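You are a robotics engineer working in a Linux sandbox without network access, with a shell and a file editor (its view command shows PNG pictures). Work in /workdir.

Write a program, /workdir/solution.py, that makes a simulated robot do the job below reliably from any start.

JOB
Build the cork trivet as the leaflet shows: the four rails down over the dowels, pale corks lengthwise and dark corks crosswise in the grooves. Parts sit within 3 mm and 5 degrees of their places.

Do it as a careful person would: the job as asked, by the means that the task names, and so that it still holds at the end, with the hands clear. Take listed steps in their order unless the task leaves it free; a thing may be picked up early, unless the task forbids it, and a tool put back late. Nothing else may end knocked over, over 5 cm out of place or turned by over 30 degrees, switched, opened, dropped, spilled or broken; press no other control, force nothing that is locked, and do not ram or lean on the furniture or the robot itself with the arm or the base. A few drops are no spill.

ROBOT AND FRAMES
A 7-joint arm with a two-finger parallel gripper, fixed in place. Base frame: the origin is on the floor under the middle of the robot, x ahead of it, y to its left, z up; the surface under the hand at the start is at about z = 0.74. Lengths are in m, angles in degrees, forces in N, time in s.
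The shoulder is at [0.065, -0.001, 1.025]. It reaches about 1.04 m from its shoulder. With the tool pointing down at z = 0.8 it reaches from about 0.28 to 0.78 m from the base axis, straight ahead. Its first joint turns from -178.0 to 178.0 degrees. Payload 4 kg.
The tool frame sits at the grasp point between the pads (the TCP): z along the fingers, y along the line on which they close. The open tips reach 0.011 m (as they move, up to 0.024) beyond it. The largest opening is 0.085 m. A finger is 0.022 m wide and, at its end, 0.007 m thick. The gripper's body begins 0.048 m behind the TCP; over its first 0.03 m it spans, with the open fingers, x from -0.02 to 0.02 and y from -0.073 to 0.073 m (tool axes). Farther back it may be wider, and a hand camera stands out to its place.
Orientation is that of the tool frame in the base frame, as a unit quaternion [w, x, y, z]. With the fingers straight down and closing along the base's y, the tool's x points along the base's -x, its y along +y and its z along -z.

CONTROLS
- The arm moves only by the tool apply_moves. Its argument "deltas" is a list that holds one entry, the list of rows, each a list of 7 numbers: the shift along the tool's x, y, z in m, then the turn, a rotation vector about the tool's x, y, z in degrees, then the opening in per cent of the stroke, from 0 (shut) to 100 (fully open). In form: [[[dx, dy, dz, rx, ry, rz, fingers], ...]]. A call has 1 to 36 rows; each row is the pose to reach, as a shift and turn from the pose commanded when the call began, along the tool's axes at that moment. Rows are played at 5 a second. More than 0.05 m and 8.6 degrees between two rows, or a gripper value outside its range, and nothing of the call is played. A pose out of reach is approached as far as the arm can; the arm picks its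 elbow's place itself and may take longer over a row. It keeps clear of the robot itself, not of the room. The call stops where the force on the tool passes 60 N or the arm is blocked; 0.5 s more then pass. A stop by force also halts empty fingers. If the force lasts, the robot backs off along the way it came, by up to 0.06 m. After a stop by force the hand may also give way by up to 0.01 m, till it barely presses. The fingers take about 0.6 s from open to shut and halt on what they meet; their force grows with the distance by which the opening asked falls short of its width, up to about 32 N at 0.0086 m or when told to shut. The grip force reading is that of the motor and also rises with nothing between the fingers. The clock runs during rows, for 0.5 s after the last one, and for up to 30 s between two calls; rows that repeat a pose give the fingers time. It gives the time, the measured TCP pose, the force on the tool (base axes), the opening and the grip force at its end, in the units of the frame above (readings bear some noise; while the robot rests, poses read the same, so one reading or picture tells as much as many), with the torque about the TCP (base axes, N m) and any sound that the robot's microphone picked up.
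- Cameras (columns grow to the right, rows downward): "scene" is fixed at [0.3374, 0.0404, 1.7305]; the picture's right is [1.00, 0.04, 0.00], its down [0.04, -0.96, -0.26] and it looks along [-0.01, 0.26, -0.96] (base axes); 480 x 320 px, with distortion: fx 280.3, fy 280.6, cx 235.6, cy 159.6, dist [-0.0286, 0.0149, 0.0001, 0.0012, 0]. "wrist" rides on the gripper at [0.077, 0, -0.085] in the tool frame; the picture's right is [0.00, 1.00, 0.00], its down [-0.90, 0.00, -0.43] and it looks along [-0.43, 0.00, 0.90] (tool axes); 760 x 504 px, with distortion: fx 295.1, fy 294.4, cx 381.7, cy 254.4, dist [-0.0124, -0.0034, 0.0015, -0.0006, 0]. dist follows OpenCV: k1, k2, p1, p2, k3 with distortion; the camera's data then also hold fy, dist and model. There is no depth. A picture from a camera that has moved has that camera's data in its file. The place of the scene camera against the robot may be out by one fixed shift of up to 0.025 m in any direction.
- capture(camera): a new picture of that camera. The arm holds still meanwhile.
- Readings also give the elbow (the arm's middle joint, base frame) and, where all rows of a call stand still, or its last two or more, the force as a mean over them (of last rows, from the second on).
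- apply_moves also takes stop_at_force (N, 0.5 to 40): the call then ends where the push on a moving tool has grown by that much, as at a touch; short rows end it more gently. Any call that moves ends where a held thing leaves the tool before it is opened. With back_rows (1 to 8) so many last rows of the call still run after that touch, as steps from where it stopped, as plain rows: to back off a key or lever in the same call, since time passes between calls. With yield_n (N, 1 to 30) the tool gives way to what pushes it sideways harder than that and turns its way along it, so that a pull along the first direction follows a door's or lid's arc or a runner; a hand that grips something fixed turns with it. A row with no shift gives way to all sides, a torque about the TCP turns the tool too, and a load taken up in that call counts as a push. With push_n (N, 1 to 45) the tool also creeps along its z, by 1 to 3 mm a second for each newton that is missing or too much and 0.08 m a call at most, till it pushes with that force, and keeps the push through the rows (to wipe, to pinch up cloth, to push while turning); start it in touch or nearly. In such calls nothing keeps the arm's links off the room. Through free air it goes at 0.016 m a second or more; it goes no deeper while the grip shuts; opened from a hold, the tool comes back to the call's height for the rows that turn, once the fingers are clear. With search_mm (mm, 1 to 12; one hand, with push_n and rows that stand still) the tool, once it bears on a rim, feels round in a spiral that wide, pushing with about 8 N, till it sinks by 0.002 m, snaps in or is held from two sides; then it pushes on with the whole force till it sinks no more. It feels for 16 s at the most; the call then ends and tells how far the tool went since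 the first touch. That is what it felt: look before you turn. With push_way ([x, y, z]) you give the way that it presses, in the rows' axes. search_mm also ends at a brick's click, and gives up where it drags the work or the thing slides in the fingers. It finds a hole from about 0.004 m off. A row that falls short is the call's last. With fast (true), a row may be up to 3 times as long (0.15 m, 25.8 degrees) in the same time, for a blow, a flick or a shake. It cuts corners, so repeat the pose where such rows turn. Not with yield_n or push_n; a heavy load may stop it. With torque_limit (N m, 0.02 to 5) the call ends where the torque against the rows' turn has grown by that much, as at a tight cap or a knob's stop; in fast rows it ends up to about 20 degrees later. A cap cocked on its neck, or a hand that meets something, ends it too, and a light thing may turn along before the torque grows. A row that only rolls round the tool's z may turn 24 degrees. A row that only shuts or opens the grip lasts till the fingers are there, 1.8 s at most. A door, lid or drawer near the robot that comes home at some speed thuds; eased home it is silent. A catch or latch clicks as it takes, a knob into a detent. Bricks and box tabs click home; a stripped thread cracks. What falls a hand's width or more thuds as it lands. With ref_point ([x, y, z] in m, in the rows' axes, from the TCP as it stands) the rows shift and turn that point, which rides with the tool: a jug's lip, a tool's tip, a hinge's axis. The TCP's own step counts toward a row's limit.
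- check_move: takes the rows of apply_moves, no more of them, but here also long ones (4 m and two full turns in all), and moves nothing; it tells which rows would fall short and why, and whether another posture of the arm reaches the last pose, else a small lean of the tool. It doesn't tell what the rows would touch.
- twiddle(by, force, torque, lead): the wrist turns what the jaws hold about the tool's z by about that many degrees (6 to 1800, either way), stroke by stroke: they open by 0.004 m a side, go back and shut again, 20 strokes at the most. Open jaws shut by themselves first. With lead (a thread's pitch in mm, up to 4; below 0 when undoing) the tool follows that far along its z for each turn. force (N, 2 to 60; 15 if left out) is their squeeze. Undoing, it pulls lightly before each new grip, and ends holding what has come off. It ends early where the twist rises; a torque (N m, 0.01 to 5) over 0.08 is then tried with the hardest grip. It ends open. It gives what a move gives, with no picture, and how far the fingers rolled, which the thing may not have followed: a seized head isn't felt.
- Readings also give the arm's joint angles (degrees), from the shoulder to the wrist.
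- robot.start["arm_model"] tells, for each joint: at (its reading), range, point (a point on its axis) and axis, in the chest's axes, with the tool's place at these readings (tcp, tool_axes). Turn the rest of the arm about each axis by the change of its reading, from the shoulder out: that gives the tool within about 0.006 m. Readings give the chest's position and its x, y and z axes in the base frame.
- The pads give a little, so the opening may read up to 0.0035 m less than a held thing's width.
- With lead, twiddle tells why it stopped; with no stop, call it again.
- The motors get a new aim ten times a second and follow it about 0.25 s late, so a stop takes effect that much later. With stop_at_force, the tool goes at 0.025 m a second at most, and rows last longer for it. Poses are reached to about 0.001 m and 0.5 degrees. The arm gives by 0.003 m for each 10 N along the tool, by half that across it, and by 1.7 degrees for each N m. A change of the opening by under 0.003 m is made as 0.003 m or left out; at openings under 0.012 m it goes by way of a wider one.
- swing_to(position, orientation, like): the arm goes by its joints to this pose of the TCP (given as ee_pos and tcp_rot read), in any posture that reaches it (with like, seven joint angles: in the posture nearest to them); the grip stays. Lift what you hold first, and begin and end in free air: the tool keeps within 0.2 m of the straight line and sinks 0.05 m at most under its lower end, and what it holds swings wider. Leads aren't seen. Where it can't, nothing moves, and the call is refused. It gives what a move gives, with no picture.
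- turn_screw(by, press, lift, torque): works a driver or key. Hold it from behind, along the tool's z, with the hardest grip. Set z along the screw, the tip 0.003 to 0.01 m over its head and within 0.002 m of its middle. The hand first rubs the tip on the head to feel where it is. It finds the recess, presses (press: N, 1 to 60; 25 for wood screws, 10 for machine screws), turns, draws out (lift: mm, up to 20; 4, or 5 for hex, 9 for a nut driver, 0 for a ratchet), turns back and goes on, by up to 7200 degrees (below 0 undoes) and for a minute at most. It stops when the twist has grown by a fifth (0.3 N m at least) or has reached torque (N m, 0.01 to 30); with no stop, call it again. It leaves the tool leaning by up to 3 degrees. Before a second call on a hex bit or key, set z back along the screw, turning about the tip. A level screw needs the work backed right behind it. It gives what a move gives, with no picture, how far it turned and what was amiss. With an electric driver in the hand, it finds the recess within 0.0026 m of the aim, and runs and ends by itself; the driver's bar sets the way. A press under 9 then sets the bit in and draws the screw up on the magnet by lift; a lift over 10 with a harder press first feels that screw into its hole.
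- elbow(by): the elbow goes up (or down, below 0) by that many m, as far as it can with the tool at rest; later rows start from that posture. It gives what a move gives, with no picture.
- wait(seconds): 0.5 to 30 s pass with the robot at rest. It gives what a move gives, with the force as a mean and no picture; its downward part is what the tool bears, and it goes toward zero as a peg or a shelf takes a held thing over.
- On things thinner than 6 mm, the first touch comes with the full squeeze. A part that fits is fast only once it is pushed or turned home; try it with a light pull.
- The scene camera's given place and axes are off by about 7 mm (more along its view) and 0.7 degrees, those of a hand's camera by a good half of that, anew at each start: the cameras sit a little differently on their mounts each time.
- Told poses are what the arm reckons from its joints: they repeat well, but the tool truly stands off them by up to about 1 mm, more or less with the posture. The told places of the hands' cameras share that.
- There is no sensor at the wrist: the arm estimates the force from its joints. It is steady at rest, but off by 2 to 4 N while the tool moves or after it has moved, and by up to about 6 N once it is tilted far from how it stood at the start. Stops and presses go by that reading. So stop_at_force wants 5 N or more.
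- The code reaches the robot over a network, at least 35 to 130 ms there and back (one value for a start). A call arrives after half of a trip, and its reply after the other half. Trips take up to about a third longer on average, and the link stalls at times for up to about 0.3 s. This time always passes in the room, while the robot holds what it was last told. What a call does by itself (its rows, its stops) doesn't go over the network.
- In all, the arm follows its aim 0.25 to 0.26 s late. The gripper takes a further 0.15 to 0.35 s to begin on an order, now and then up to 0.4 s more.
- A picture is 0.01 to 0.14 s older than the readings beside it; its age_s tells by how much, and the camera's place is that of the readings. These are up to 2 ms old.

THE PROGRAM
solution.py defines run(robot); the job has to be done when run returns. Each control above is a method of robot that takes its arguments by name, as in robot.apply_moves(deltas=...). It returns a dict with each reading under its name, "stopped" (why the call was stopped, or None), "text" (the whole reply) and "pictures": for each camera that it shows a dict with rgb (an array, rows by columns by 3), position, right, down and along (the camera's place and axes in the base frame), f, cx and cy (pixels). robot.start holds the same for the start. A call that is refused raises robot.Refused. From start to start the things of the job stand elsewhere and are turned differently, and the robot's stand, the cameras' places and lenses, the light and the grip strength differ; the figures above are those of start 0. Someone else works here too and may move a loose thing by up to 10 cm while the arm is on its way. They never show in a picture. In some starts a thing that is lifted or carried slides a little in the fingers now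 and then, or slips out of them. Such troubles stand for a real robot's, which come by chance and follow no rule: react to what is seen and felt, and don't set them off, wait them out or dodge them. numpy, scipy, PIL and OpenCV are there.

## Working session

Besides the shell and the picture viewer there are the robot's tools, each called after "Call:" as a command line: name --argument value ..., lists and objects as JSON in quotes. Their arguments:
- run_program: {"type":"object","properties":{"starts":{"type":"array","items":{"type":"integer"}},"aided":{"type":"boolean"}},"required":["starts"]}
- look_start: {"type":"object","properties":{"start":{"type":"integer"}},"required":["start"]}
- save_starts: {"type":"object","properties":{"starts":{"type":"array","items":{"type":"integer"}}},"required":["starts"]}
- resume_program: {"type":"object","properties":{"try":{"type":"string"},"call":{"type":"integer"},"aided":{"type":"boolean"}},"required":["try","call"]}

Start 0 reads:
t: 0.0
ee_pos: [0.1609, 0.4668, 0.9955]
tcp_rot: [0.0, 0.0, 1.0, -0.001]
ft_force: [0.0, 0.0, 0.0]
ft_torque: [0.0, 0.0, 0.0]
grip_width: 0.0852
grip_force: 0.0
joint angles: [78.5, 25.3, 1.4, 83.3, -0.6, 71.5, 103.0]
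elbow: [0.1012, 0.175, 1.4049]
chest position: [0.0001, -0.0001, 1.0249]
chest axes: [[1.0, -0.0002, 0.0], [0.0002, 1.0, 0.0], [0.0, 0.0, 1.0]]
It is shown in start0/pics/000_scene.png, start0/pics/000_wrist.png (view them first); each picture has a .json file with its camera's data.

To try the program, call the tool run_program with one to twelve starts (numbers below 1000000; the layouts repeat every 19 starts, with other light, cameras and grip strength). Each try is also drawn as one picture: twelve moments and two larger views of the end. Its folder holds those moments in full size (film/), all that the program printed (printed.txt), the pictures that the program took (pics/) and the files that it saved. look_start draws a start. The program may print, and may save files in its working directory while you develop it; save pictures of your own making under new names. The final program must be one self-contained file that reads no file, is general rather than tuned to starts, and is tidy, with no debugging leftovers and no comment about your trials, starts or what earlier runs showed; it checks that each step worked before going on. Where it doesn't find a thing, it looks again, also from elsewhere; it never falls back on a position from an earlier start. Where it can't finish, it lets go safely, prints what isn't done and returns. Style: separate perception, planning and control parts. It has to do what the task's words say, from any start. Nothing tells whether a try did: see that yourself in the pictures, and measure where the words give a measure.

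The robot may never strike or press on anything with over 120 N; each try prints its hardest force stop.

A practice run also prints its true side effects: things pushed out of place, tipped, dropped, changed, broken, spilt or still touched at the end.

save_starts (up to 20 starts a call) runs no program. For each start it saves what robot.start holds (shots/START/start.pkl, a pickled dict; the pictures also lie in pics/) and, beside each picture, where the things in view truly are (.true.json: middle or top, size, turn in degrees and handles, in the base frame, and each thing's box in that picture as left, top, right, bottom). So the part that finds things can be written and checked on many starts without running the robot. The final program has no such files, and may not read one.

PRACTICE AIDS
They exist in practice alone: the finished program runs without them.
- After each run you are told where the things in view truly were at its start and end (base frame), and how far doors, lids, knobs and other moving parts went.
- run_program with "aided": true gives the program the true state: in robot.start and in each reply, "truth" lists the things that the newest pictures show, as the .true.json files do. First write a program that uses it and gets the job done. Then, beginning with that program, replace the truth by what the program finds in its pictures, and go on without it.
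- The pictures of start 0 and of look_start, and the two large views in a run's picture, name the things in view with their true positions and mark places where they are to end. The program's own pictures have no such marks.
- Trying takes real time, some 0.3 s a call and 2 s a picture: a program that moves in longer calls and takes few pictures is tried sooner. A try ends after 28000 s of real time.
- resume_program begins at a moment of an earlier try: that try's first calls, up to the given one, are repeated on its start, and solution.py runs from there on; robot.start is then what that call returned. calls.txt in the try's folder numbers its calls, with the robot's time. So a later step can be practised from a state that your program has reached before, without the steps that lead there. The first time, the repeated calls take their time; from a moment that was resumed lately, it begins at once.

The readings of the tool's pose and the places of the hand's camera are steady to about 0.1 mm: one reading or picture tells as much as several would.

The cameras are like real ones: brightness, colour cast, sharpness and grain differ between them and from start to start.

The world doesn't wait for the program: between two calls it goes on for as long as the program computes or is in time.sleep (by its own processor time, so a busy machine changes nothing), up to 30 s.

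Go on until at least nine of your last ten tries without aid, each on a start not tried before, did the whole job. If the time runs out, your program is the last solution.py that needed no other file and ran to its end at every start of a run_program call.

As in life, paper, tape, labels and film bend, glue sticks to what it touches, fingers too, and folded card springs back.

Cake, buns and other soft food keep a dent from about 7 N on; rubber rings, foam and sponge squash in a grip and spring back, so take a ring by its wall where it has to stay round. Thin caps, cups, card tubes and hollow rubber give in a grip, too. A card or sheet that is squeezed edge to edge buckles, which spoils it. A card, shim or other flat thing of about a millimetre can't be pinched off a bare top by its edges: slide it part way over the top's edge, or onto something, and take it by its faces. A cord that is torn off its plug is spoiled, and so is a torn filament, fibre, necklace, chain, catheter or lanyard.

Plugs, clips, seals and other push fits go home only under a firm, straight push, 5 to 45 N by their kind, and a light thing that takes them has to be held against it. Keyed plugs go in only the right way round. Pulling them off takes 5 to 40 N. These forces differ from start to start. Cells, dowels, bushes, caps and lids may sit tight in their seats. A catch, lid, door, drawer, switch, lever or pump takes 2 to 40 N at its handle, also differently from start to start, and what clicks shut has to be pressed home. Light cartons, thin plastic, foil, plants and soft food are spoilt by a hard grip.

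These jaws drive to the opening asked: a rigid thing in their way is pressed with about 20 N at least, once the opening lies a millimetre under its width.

```bash
cd /workdir; ls -laR . | head -50; cat start0/pics/*.json
```

```text
.:
total 16
drwxr-xr-x  4 agent agent 4096 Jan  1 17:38 .
drwxr-xr-x 22 root  root  4096 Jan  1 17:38 ..
drwxr-xr-x  2 agent agent 4096 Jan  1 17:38 pics
drwxr-xr-x  3 agent agent 4096 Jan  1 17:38 start0

./pics:
total 8
drwxr-xr-x 2 agent agent 4096 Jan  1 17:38 .
drwxr-xr-x 4 agent agent 4096 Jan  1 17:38 ..

./start0:
total 12
drwxr-xr-x 3 agent agent 4096 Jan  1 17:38 .
drwxr-xr-x 4 agent agent 4096 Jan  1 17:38 ..
drwxr-xr-x 2 agent agent 4096 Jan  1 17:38 pics

./start0/pics:
total 820
drwxr-xr-x 2 agent agent   4096 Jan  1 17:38 .
drwxr-xr-x 3 agent agent   4096 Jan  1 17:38 ..
-rw-r--r-- 1 agent agent    273 Jan  1  1970 000_scene.json
-rw-r--r-- 1 agent agent 248702 Jan  1  1970 000_scene.png
-rw-r--r-- 1 agent agent    276 Jan  1  1970 000_wrist.json
-rw-r--r-- 1 agent agent 571031 Jan  1  1970 000_wrist.png
{"position": [0.3374, 0.0404, 1.7305], "right": [0.9993, 0.0363, 0.0], "down": [0.035, -0.9641, -0.2632], "along": [-0.0095, 0.2631, -0.9647], "f": 280.3, "cx": 235.6, "cy": 159.6, "fy": 280.6, "dist": [-0.0286, 0.0149, 0.0001, 0.0012, 0], "model": "radial", "age_s": 0.06}{"position": [0.0847, 0.467, 1.0792], "right": [-0.0009, 1.0, -0.0008], "down": [0.9026, 0.0012, 0.4305], "along": [0.4305, -0.0003, -0.9026], "f": 295.1, "cx": 381.7, "cy": 254.4, "fy": 294.4, "dist": [-0.0124, -0.0034, 0.0015, -0.0006, 0], "model": "radial", "age_s": 0.037}
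```

View /workdir/start0/pics/000_scene.png

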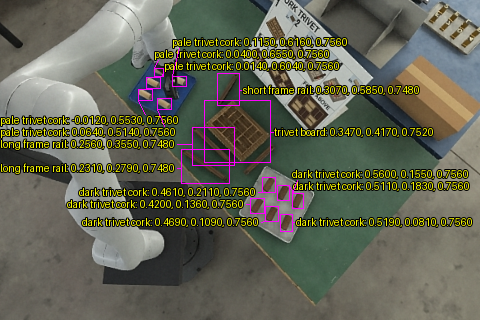

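View /workdir/start0/pics/000_wrist.png

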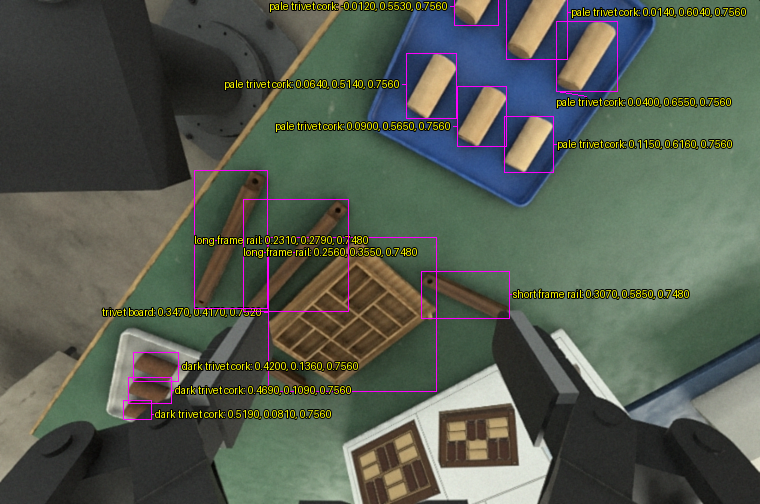

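Call:
save_starts --starts '[0,1,2,3,4,5,6,7,8,9,10,11,12,13,14,15,16,17,18]'

```text
shots/0: start.pkl, pics/000_scene.true.json, pics/000_wrist.true.json
shots/1: start.pkl, pics/000_scene.true.json, pics/000_wrist.true.json
shots/2: start.pkl, pics/000_scene.true.json, pics/000_wrist.true.json
shots/3: start.pkl, pics/000_scene.true.json, pics/000_wrist.true.json
shots/4: start.pkl, pics/000_scene.true.json, pics/000_wrist.true.json
shots/5: start.pkl, pics/000_scene.true.json, pics/000_wrist.true.json
shots/6: start.pkl, pics/000_scene.true.json, pics/000_wrist.true.json
shots/7: start.pkl, pics/000_scene.true.json, pics/000_wrist.true.json
shots/8: start.pkl, pics/000_scene.true.json, pics/000_wrist.true.json
shots/9: start.pkl, pics/000_scene.true.json, pics/000_wrist.true.json
shots/10: start.pkl, pics/000_scene.true.json, pics/000_wrist.true.json
shots/11: start.pkl, pics/000_scene.true.json, pics/000_wrist.true.json
shots/12: start.pkl, pics/000_scene.true.json, pics/000_wrist.true.json
shots/13: start.pkl, pics/000_scene.true.json, pics/000_wrist.true.json
shots/14: start.pkl, pics/000_scene.true.json, pics/000_wrist.true.json
shots/15: start.pkl, pics/000_scene.true.json, pics/000_wrist.true.json
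shots/16: start.pkl, pics/000_scene.true.json, pics/000_wrist.true.json
shots/17: start.pkl, pics/000_scene.true.json, pics/000_wrist.true.json
shots/18: start.pkl, pics/000_scene.true.json, pics/000_wrist.true.json
```

Call:
look_start --start 1

```text
t: 0.0
ee_pos: [0.5413, 0.0739, 0.982]
tcp_rot: [-0.001, 0.0, 1.0, 0.001]
ft_force: [0.0, 0.0, 0.0]
ft_torque: [0.0, 0.0, 0.0]
grip_width: 0.0853
grip_force: 0.1
joint angles: [-22.7, 38.3, -56.3, 81.4, 31.8, 77.2, 145.2]
elbow: [0.2929, -0.107, 1.3582]
chest position: [-0.0, -0.0001, 1.0246]
chest axes: [[1.0, 0.0, 0.0], [0.0, 1.0, 0.0], [0.0, 0.0, 1.0]]
pictures: runs/002_start1/pics/000_scene.png, runs/002_start1/pics/000_wrist.png
```

```bash
cd /workdir; ls -R shots/0; cat shots/0/pics/000_scene.true.json; echo; cat shots/0/pics/000_wrist.true.json; python3 -c "
import pickle
d=pickle.load(open('shots/0/start.pkl','rb'))
for k,v in d.items():
    if k!='pictures': print(k,v)
for k,v in d['pictures'].items():
    print(k,{a:(b if a!='rgb' else b.shape) for a,b in v.items()})
"; nproc; free -g; python3 -c "import cv2,scipy,numpy,sys;print(cv2.__version__,scipy.__version__,numpy.__version__,sys.version)"; pip list 2>/dev/null
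```

```text
shots/0:
pics
start.pkl

shots/0/pics:
000_scene.json
000_scene.png
000_scene.true.json
000_wrist.json
000_wrist.png
000_wrist.true.json
{"time_s": 0.0, "things": [{"name": "trivet board", "centre": [0.347, 0.417, 0.752], "size": [0.203, 0.147, 0.024], "yaw": -45.0, "tilt": 0, "foot_top_z": [0.74, 0.764], "box": [204, 100, 270, 162]}, {"name": "pale trivet cork", "centre": [-0.012, 0.553, 0.756], "size": [0.024, 0.024, 0.049], "yaw": 60.0, "tilt": 90, "foot_top_z": [0.742, 0.77], "box": [138, 89, 152, 100]}, {"name": "pale trivet cork", "centre": [0.014, 0.604, 0.756], "size": [0.024, 0.024, 0.049], "yaw": 63.0, "tilt": 90, "foot_top_z": [0.742, 0.77], "box": [146, 77, 160, 88]}, {"name": "pale trivet cork", "centre": [0.04, 0.655, 0.756], "size": [0.024, 0.024, 0.049], "yaw": 66.0, "tilt": 90, "foot_top_z": [0.742, 0.77], "box": [154, 68, 163, 76]}, {"name": "pale trivet cork", "centre": [0.064, 0.514, 0.756], "size": [0.024, 0.024, 0.049], "yaw": 60.0, "tilt": 90, "foot_top_z": [0.742, 0.77], "box": [157, 98, 171, 109]}, {"name": "pale trivet cork", "centre": [0.09, 0.565, 0.756], "size": [0.024, 0.024, 0.049], "yaw": 63.0, "tilt": 90, "foot_top_z": [0.742, 0.77]}, {"name": "pale trivet cork", "centre": [0.115, 0.616, 0.756], "size": [0.024, 0.024, 0.049], "yaw": 66.0, "tilt": 90, "foot_top_z": [0.742, 0.77], "box": [172, 76, 186, 86]}, {"name": "dark trivet cork", "centre": [0.42, 0.136, 0.756], "size": [0.024, 0.024, 0.049], "yaw": 148.0, "tilt": 90, "foot_top_z": [0.742, 0.77], "box": [250, 198, 264, 213]}, {"name": "dark trivet cork", "centre": [0.469, 0.109, 0.756], "size": [0.024, 0.024, 0.049], "yaw": 151.0, "tilt": 90, "foot_top_z": [0.742, 0.77], "box": [265, 206, 278, 221]}, {"name": "dark trivet cork", "centre": [0.519, 0.081, 0.756], "size": [0.024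, 0.024, 0.049], "yaw": 154.0, "tilt": 90, "foot_top_z": [0.742, 0.77], "box": [280, 214, 292, 231]}, {"name": "dark trivet cork", "centre": [0.461, 0.211, 0.756], "size": [0.024, 0.024, 0.049], "yaw": 148.0, "tilt": 90, "foot_top_z": [0.742, 0.77], "box": [262, 177, 275, 192]}, {"name": "dark trivet cork", "centre": [0.511, 0.183, 0.756], "size": [0.024, 0.024, 0.049], "yaw": 151.0, "tilt": 90, "foot_top_z": [0.742, 0.77], "box": [277, 185, 289, 200]}, {"name": "dark trivet cork", "centre": [0.56, 0.155, 0.756], "size": [0.024, 0.024, 0.049], "yaw": 154.0, "tilt": 90, "foot_top_z": [0.742, 0.77], "box": [292, 193, 303, 208]}, {"name": "long frame rail", "centre": [0.231, 0.279, 0.748], "size": [0.203, 0.016, 0.016], "yaw": -33.0, "tilt": 0, "foot_top_z": [0.74, 0.756], "box": [181, 149, 229, 183]}, {"name": "long frame rail", "centre": [0.256, 0.355, 0.748], "size": [0.203, 0.016, 0.016], "yaw": -42.0, "tilt": 0, "foot_top_z": [0.74, 0.756], "box": [192, 127, 234, 165]}, {"name": "short frame rail", "centre": [0.307, 0.585, 0.748], "size": [0.147, 0.016, 0.016], "yaw": 62.0, "tilt": 0, "foot_top_z": [0.74, 0.756], "box": [217, 73, 239, 105]}]}
{"time_s": 0.0, "things": [{"name": "trivet board", "centre": [0.347, 0.417, 0.752], "size": [0.203, 0.147, 0.024], "yaw": -45.0, "tilt": 0, "foot_top_z": [0.74, 0.764], "box": [268, 237, 436, 391]}, {"name": "pale trivet cork", "centre": [-0.012, 0.553, 0.756], "size": [0.024, 0.024, 0.049], "yaw": 60.0, "tilt": 90, "foot_top_z": [0.742, 0.77], "box": [454, -13, 498, 25]}, {"name": "pale trivet cork", "centre": [0.014, 0.604, 0.756], "size": [0.024, 0.024, 0.049], "yaw": 63.0, "tilt": 90, "foot_top_z": [0.742, 0.77], "box": [506, -13, 567, 59]}, {"name": "pale trivet cork", "centre": [0.04, 0.655, 0.756], "size": [0.024, 0.024, 0.049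], "yaw": 66.0, "tilt": 90, "foot_top_z": [0.742, 0.77], "box": [556, 21, 617, 91]}, {"name": "pale trivet cork", "centre": [0.064, 0.514, 0.756], "size": [0.024, 0.024, 0.049], "yaw": 60.0, "tilt": 90, "foot_top_z": [0.742, 0.77], "box": [406, 53, 456, 118]}, {"name": "pale trivet cork", "centre": [0.09, 0.565, 0.756], "size": [0.024, 0.024, 0.049], "yaw": 63.0, "tilt": 90, "foot_top_z": [0.742, 0.77], "box": [457, 86, 506, 146]}, {"name": "pale trivet cork", "centre": [0.115, 0.616, 0.756], "size": [0.024, 0.024, 0.049], "yaw": 66.0, "tilt": 90, "foot_top_z": [0.742, 0.77], "box": [504, 116, 553, 172]}, {"name": "dark trivet cork", "centre": [0.42, 0.136, 0.756], "size": [0.024, 0.024, 0.049], "yaw": 148.0, "tilt": 90, "foot_top_z": [0.742, 0.77], "box": [133, 352, 178, 381]}, {"name": "dark trivet cork", "centre": [0.469, 0.109, 0.756], "size": [0.024, 0.024, 0.049], "yaw": 151.0, "tilt": 90, "foot_top_z": [0.742, 0.77], "box": [128, 377, 171, 403]}, {"name": "dark trivet cork", "centre": [0.519, 0.081, 0.756], "size": [0.024, 0.024, 0.049], "yaw": 154.0, "tilt": 90, "foot_top_z": [0.742, 0.77], "box": [123, 400, 151, 419]}, {"name": "dark trivet cork", "centre": [0.461, 0.211, 0.756], "size": [0.024, 0.024, 0.049], "yaw": 148.0, "tilt": 90, "foot_top_z": [0.742, 0.77]}, {"name": "dark trivet cork", "centre": [0.511, 0.183, 0.756], "size": [0.024, 0.024, 0.049], "yaw": 151.0, "tilt": 90, "foot_top_z": [0.742, 0.77]}, {"name": "dark trivet cork", "centre": [0.56, 0.155, 0.756], "size": [0.024, 0.024, 0.049], "yaw": 154.0, "tilt": 90, "foot_top_z": [0.742, 0.77]}, {"name": "long frame rail", "centre": [0.231, 0.279, 0.748], "size": [0.203, 0.016, 0.016], "yaw": -33.0, "tilt": 0, "foot_top_z": [0.74, 0.756], "box": [194, 170, 267, 308]}, {"name": "long frame rail", "centre":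 [0.256, 0.355, 0.748], "size": [0.203, 0.016, 0.016], "yaw": -42.0, "tilt": 0, "foot_top_z": [0.74, 0.756], "box": [243, 199, 348, 311]}, {"name": "short frame rail", "centre": [0.307, 0.585, 0.748], "size": [0.147, 0.016, 0.016], "yaw": 62.0, "tilt": 0, "foot_top_z": [0.74, 0.756], "box": [421, 271, 509, 318]}]}stopped None
text t: 0.0
ee_pos: [0.1609, 0.4668, 0.9955]
tcp_rot: [0.0, 0.0, 1.0, -0.001]
ft_force: [0.0, 0.0, 0.0]
ft_torque: [0.0, 0.0, 0.0]
grip_width: 0.0852
grip_force: 0.0
joint angles: [78.5, 25.3, 1.4, 83.3, -0.6, 71.5, 103.0]
elbow: [0.1012, 0.175, 1.4049]
chest position: [0.0001, -0.0001, 1.0249]
chest axes: [[1.0, -0.0002, 0.0], [0.0002, 1.0, 0.0], [0.0, 0.0, 1.0]]
t 0.0
ee_pos [0.1609, 0.4668, 0.9955]
tcp_rot [0.0, 0.0, 1.0, -0.001]
ft_force [0.0, 0.0, 0.0]
ft_torque [0.0, 0.0, 0.0]
grip_width 0.0852
grip_force 0.0
joint angles [78.5, 25.3, 1.4, 83.3, -0.6, 71.5, 103.0]
elbow [0.1012, 0.175, 1.4049]
chest position [0.0001, -0.0001, 1.0249]
chest axes [[1.0, -0.0002, 0.0], [0.0002, 1.0, 0.0], [0.0, 0.0, 1.0]]
arm_model {'at': [78.54, 25.3, 1.38, 83.3, -0.64, 71.48, 102.96], 'range': [[-175.0, 175.0], [-126.0, 126.0], [-175.0, 175.0], [2.0, 145.0], [-175.0, 175.0], [-117.0, 117.0], [-175.0, 175.0]], 'point': [[0.06, 0.0, -0.1284], [0.0653, -0.0011, 0.0], [0.0894, 0.0858, 0.1902], [0.101, 0.1753, 0.3803], [0.1389, 0.3693, 0.3138], [0.1612, 0.4672, 0.2801], [0.1609, 0.467, 0.1126]], 'axis': [[0.0, 0.0, 1.0], [-0.9801, 0.1987, 0.0], [-0.0849, -0.4188, -0.9041], [-0.9755, 0.2199, -0.0103], [-0.2117, -0.9239, 0.3188], [-0.9747, 0.2235, 0.0004], [0.0006, 0.0011, 1.0]], 'slides': [False, False, False, False, False, False, False], 'tcp': [0.1608, 0.4669, -0.0294], 'tool_axes': [[-1.0, -0.0008, 0.0006], [-0.0008, 1.0, -0.0011], [-0.0006, -0.0011, -1.0]]}
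scene {'position': array([0.3374, 0.0404, 1.7305]), 'right': array([0.9993, 0.0363, 0.    ]), 'down': array([ 0.035 , -0.9641, -0.2632]), 'along': array([-0.0095,  0.2631, -0.9647]), 'f': 280.3, 'cx': 235.6, 'cy': 159.6, 'fy': 280.6, 'dist': array([-0.0286,  0.0149,  0.0001,  0.0012,  0.    ]), 'model': 'radial', 'age_s': 0.06, 'rgb': (320, 480, 3)}
wrist {'position': array([0.0847, 0.467 , 1.0792]), 'right': array([-9.e-04,  1.e+00, -8.e-04]), 'down': array([0.9026, 0.0012, 0.4305]), 'along': array([ 4.305e-01, -3.000e-04, -9.026e-01]), 'f': 295.1, 'cx': 381.7, 'cy': 254.4, 'fy': 294.4, 'dist': array([-0.0124, -0.0034,  0.0015, -0.0006,  0.    ]), 'model': 'radial', 'age_s': 0.037, 'rgb': (504, 760, 3)}
2
               total        used        free      shared  buff/cache   available
Mem:               3           0           3           0           0           3
Swap:              0           0           0
4.12.0 1.16.1 2.3.5 3.13.15 (main, Aug  5 2026, 12:25:43) [GCC 15.3.0]
```

View /workdir/runs/002_start1/pics/000_scene.png

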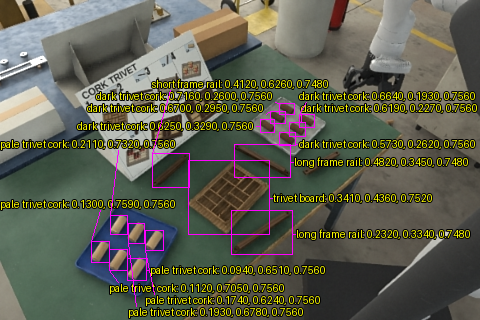

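View /workdir/runs/002_start1/pics/000_wrist.png

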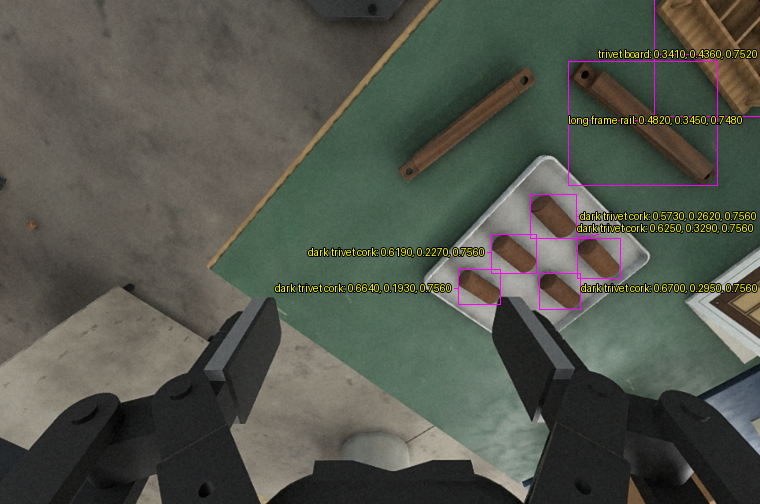

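```bash
cd /workdir; mkdir -p v; python3 -c "
import pickle,cv2,numpy as np
ims=[];ws=[]
for s in range(19):
    d=pickle.load(open(f'shots/{s}/start.pkl','rb'))
    a=d['pictures']['scene']['rgb'][:,:,::-1].copy(); print(s,a.shape,d['pictures']['wrist']['rgb'].shape,d['ee_pos'],d['tcp_rot'],d['joint angles'],d['chest position'],d['pictures']['scene']['position'],d['pictures']['scene']['f'],d['pictures']['wrist']['f'])
    a=cv2.resize(a,(480,320))
    cv2.putText(a,str(s),(5,20),0,0.7,(0,255,255),2); ims.append(a)
    a=cv2.resize(d['pictures']['wrist']['rgb'][:,:,::-1],(480,320),interpolation=cv2.INTER_AREA)
    cv2.putText(a,str(s),(5,20),0,0.7,(0,255,255),2); ws.append(a)
ims.append(ims[0]*0);ws.append(ims[0]*0)
cv2.imwrite('v/sc1.png',np.vstack([np.hstack(ims[i*4:i*4+4]) for i in range(5)]))
cv2.imwrite('v/wr1.png',np.vstack([np.hstack(ws[i*4:i*4+4]) for i in range(5)]))
"
```

```text
0 (320, 480, 3) (504, 760, 3) [0.1609, 0.4668, 0.9955] [0.0, 0.0, 1.0, -0.001] [78.5, 25.3, 1.4, 83.3, -0.6, 71.5, 103.0] [0.0001, -0.0001, 1.0249] [0.3374 0.0404 1.7305] 280.3 295.1
1 (320, 480, 3) (504, 760, 3) [0.5413, 0.0739, 0.982] [-0.001, 0.0, 1.0, 0.001] [-22.7, 38.3, -56.3, 81.4, 31.8, 77.2, 145.2] [-0.0, -0.0001, 1.0246] [-0.2031  0.3968  1.6075] 341.3 295.1
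2 (320, 480, 3) (504, 760, 3) [0.4578, -0.0435, 1.0444] [0.0, 0.002, 1.0, 0.0] [48.3, 34.9, 91.9, 93.3, -34.8, 88.4, -135.0] [-0.0, 0.0001, 1.0246] [ 0.0873 -0.3827  1.73  ] 279.7 295.1
3 (320, 480, 3) (504, 760, 3) [0.4727, 0.2678, 1.0098] [0.0, 0.0, 1.0, 0.0] [22.6, 27.8, -16.6, 78.0, 7.9, 75.4, 140.6] [-0.0, -0.0001, 1.0249] [ 0.1645 -0.1967  1.7611] 349.3 295.1
4 (320, 480, 3) (504, 760, 3) [0.4422, 0.1026, 1.0739] [0.001, 0.0, 1.0, 0.0] [-30.4, 23.3, -66.5, 86.6, 21.4, 84.0, 143.4] [-0.0001, -0.0001, 1.0248] [-0.1792  0.4644  1.6407] 355.1 295.1
5 (320, 480, 3) (504, 760, 3) [0.344, 0.2807, 1.0586] [0.0, 0.0, 1.0, 0.0] [41.1, 12.8, -4.3, 89.5, 1.0, 77.7, 134.5] [0.0001, -0.0001, 1.0248] [ 0.1945 -0.1258  2.063 ] 416.1 295.1
6 (320, 480, 3) (504, 760, 3) [0.4639, 0.1139, 0.9837] [0.002, -0.001, 1.0, 0.0] [-17.9, 25.8, -48.6, 95.0, 20.6, 68.4, 144.5] [-0.0, 0.0, 1.0249] [0.203  0.7329 1.4043] 321.5 295.1
7 (320, 480, 3) (504, 760, 3) [0.5089, -0.1902, 1.0006] [0.0, 0.0, 1.0, 0.0] [1.2, 29.3, 39.5, 81.7, -18.7, 75.6, -140.7] [-0.0001, -0.0, 1.0247] [ 0.1474 -0.7085  1.47  ] 316.2 295.1
8 (320, 480, 3) (504, 760, 3) [0.4391, 0.1364, 1.0176] [0.0, 0.001, 1.0, 0.0] [-11.6, 19.6, -42.6, 93.7, 13.8, 72.0, 146.4] [-0.0001, 0.0, 1.0248] [ 0.3157 -0.1244  2.0808] 358.8 295.1
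9 (320, 480, 3) (504, 760, 3) [0.4336, -0.1735, 1.0678] [0.001, 0.001, 1.0, -0.001] [6.0, 15.9, 41.7, 87.3, -10.6, 80.7, -143.8] [0.0001, -0.0, 1.0247] [0.2639 0.1264 1.7515] 315.8 295.1
10 (320, 480, 3) (504, 760, 3) [0.5423, -0.0363, 1.013] [0.0, 0.0, 1.0, 0.0] [21.7, 28.8, 42.6, 81.0, -19.5, 77.7, -158.6] [0.0001, 0.0, 1.0247] [ 0.2227 -0.2962  1.7912] 278.7 295.1
11 (320, 480, 3) (504, 760, 3) [0.2341, 0.396, 1.0677] [0.0, -0.001, 1.0, 0.0] [64.9, 17.0, -1.6, 82.2, 0.5, 80.9, 113.5] [0.0001, -0.0, 1.0249] [ 0.6316 -0.1915  1.5625] 300.0 295.1
12 (320, 480, 3) (504, 760, 3) [0.3685, 0.2759, 1.0631] [0.001, 0.001, 1.0, 0.0] [35.2, 14.8, -8.6, 86.3, 2.3, 79.0, 136.0] [-0.0, 0.0, 1.0248] [ 0.3573 -0.1518  1.7589] 333.3 295.1
13 (320, 480, 3) (504, 760, 3) [0.4337, -0.2936, 1.0848] [0.0, 0.001, 1.0, -0.001] [-22.6, 23.2, 25.3, 71.6, -9.6, 87.2, -133.6] [-0.0, 0.0, 1.0248] [0.2898 0.1855 1.7557] 312.0 295.1
14 (320, 480, 3) (504, 760, 3) [0.2897, 0.3556, 1.0558] [-0.001, 0.001, 1.0, -0.001] [56.0, 16.1, -1.3, 85.6, 0.3, 78.4, 122.6] [0.0001, -0.0, 1.0249] [0.2774 0.1528 1.7527] 285.5 295.1
15 (320, 480, 3) (504, 760, 3) [0.2075, 0.4553, 0.9967] [0.0, 0.0, 1.0, 0.001] [70.1, 25.4, -2.8, 83.0, 1.2, 71.5, 107.0] [-0.0001, -0.0, 1.0247] [ 0.4051 -0.0687  1.7548] 274.9 295.1
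16 (320, 480, 3) (504, 760, 3) [0.0876, 0.451, 1.0611] [0.0, 0.0, 1.0, 0.001] [83.9, 19.7, -3.6, 79.6, 1.3, 80.7, 92.5] [0.0001, -0.0001, 1.0249] [0.1598 0.2058 1.799 ] 346.8 295.1
17 (320, 480, 3) (504, 760, 3) [0.2188, 0.4045, 1.0191] [0.0, 0.001, 1.0, 0.0] [66.0, 18.8, -3.3, 88.8, 1.1, 72.4, 110.5] [-0.0, -0.0002, 1.0248] [0.2915 0.0048 1.7847] 369.7 295.1
18 (320, 480, 3) (504, 760, 3) [0.2112, 0.3968, 1.0738] [0.0, 0.0, 1.0, 0.001] [69.0, 15.6, 0.0, 82.9, 0.0, 81.4, 111.0] [0.0001, 0.0001, 1.0248] [0.5053 0.0471 1.72  ] 270.7 295.1
```

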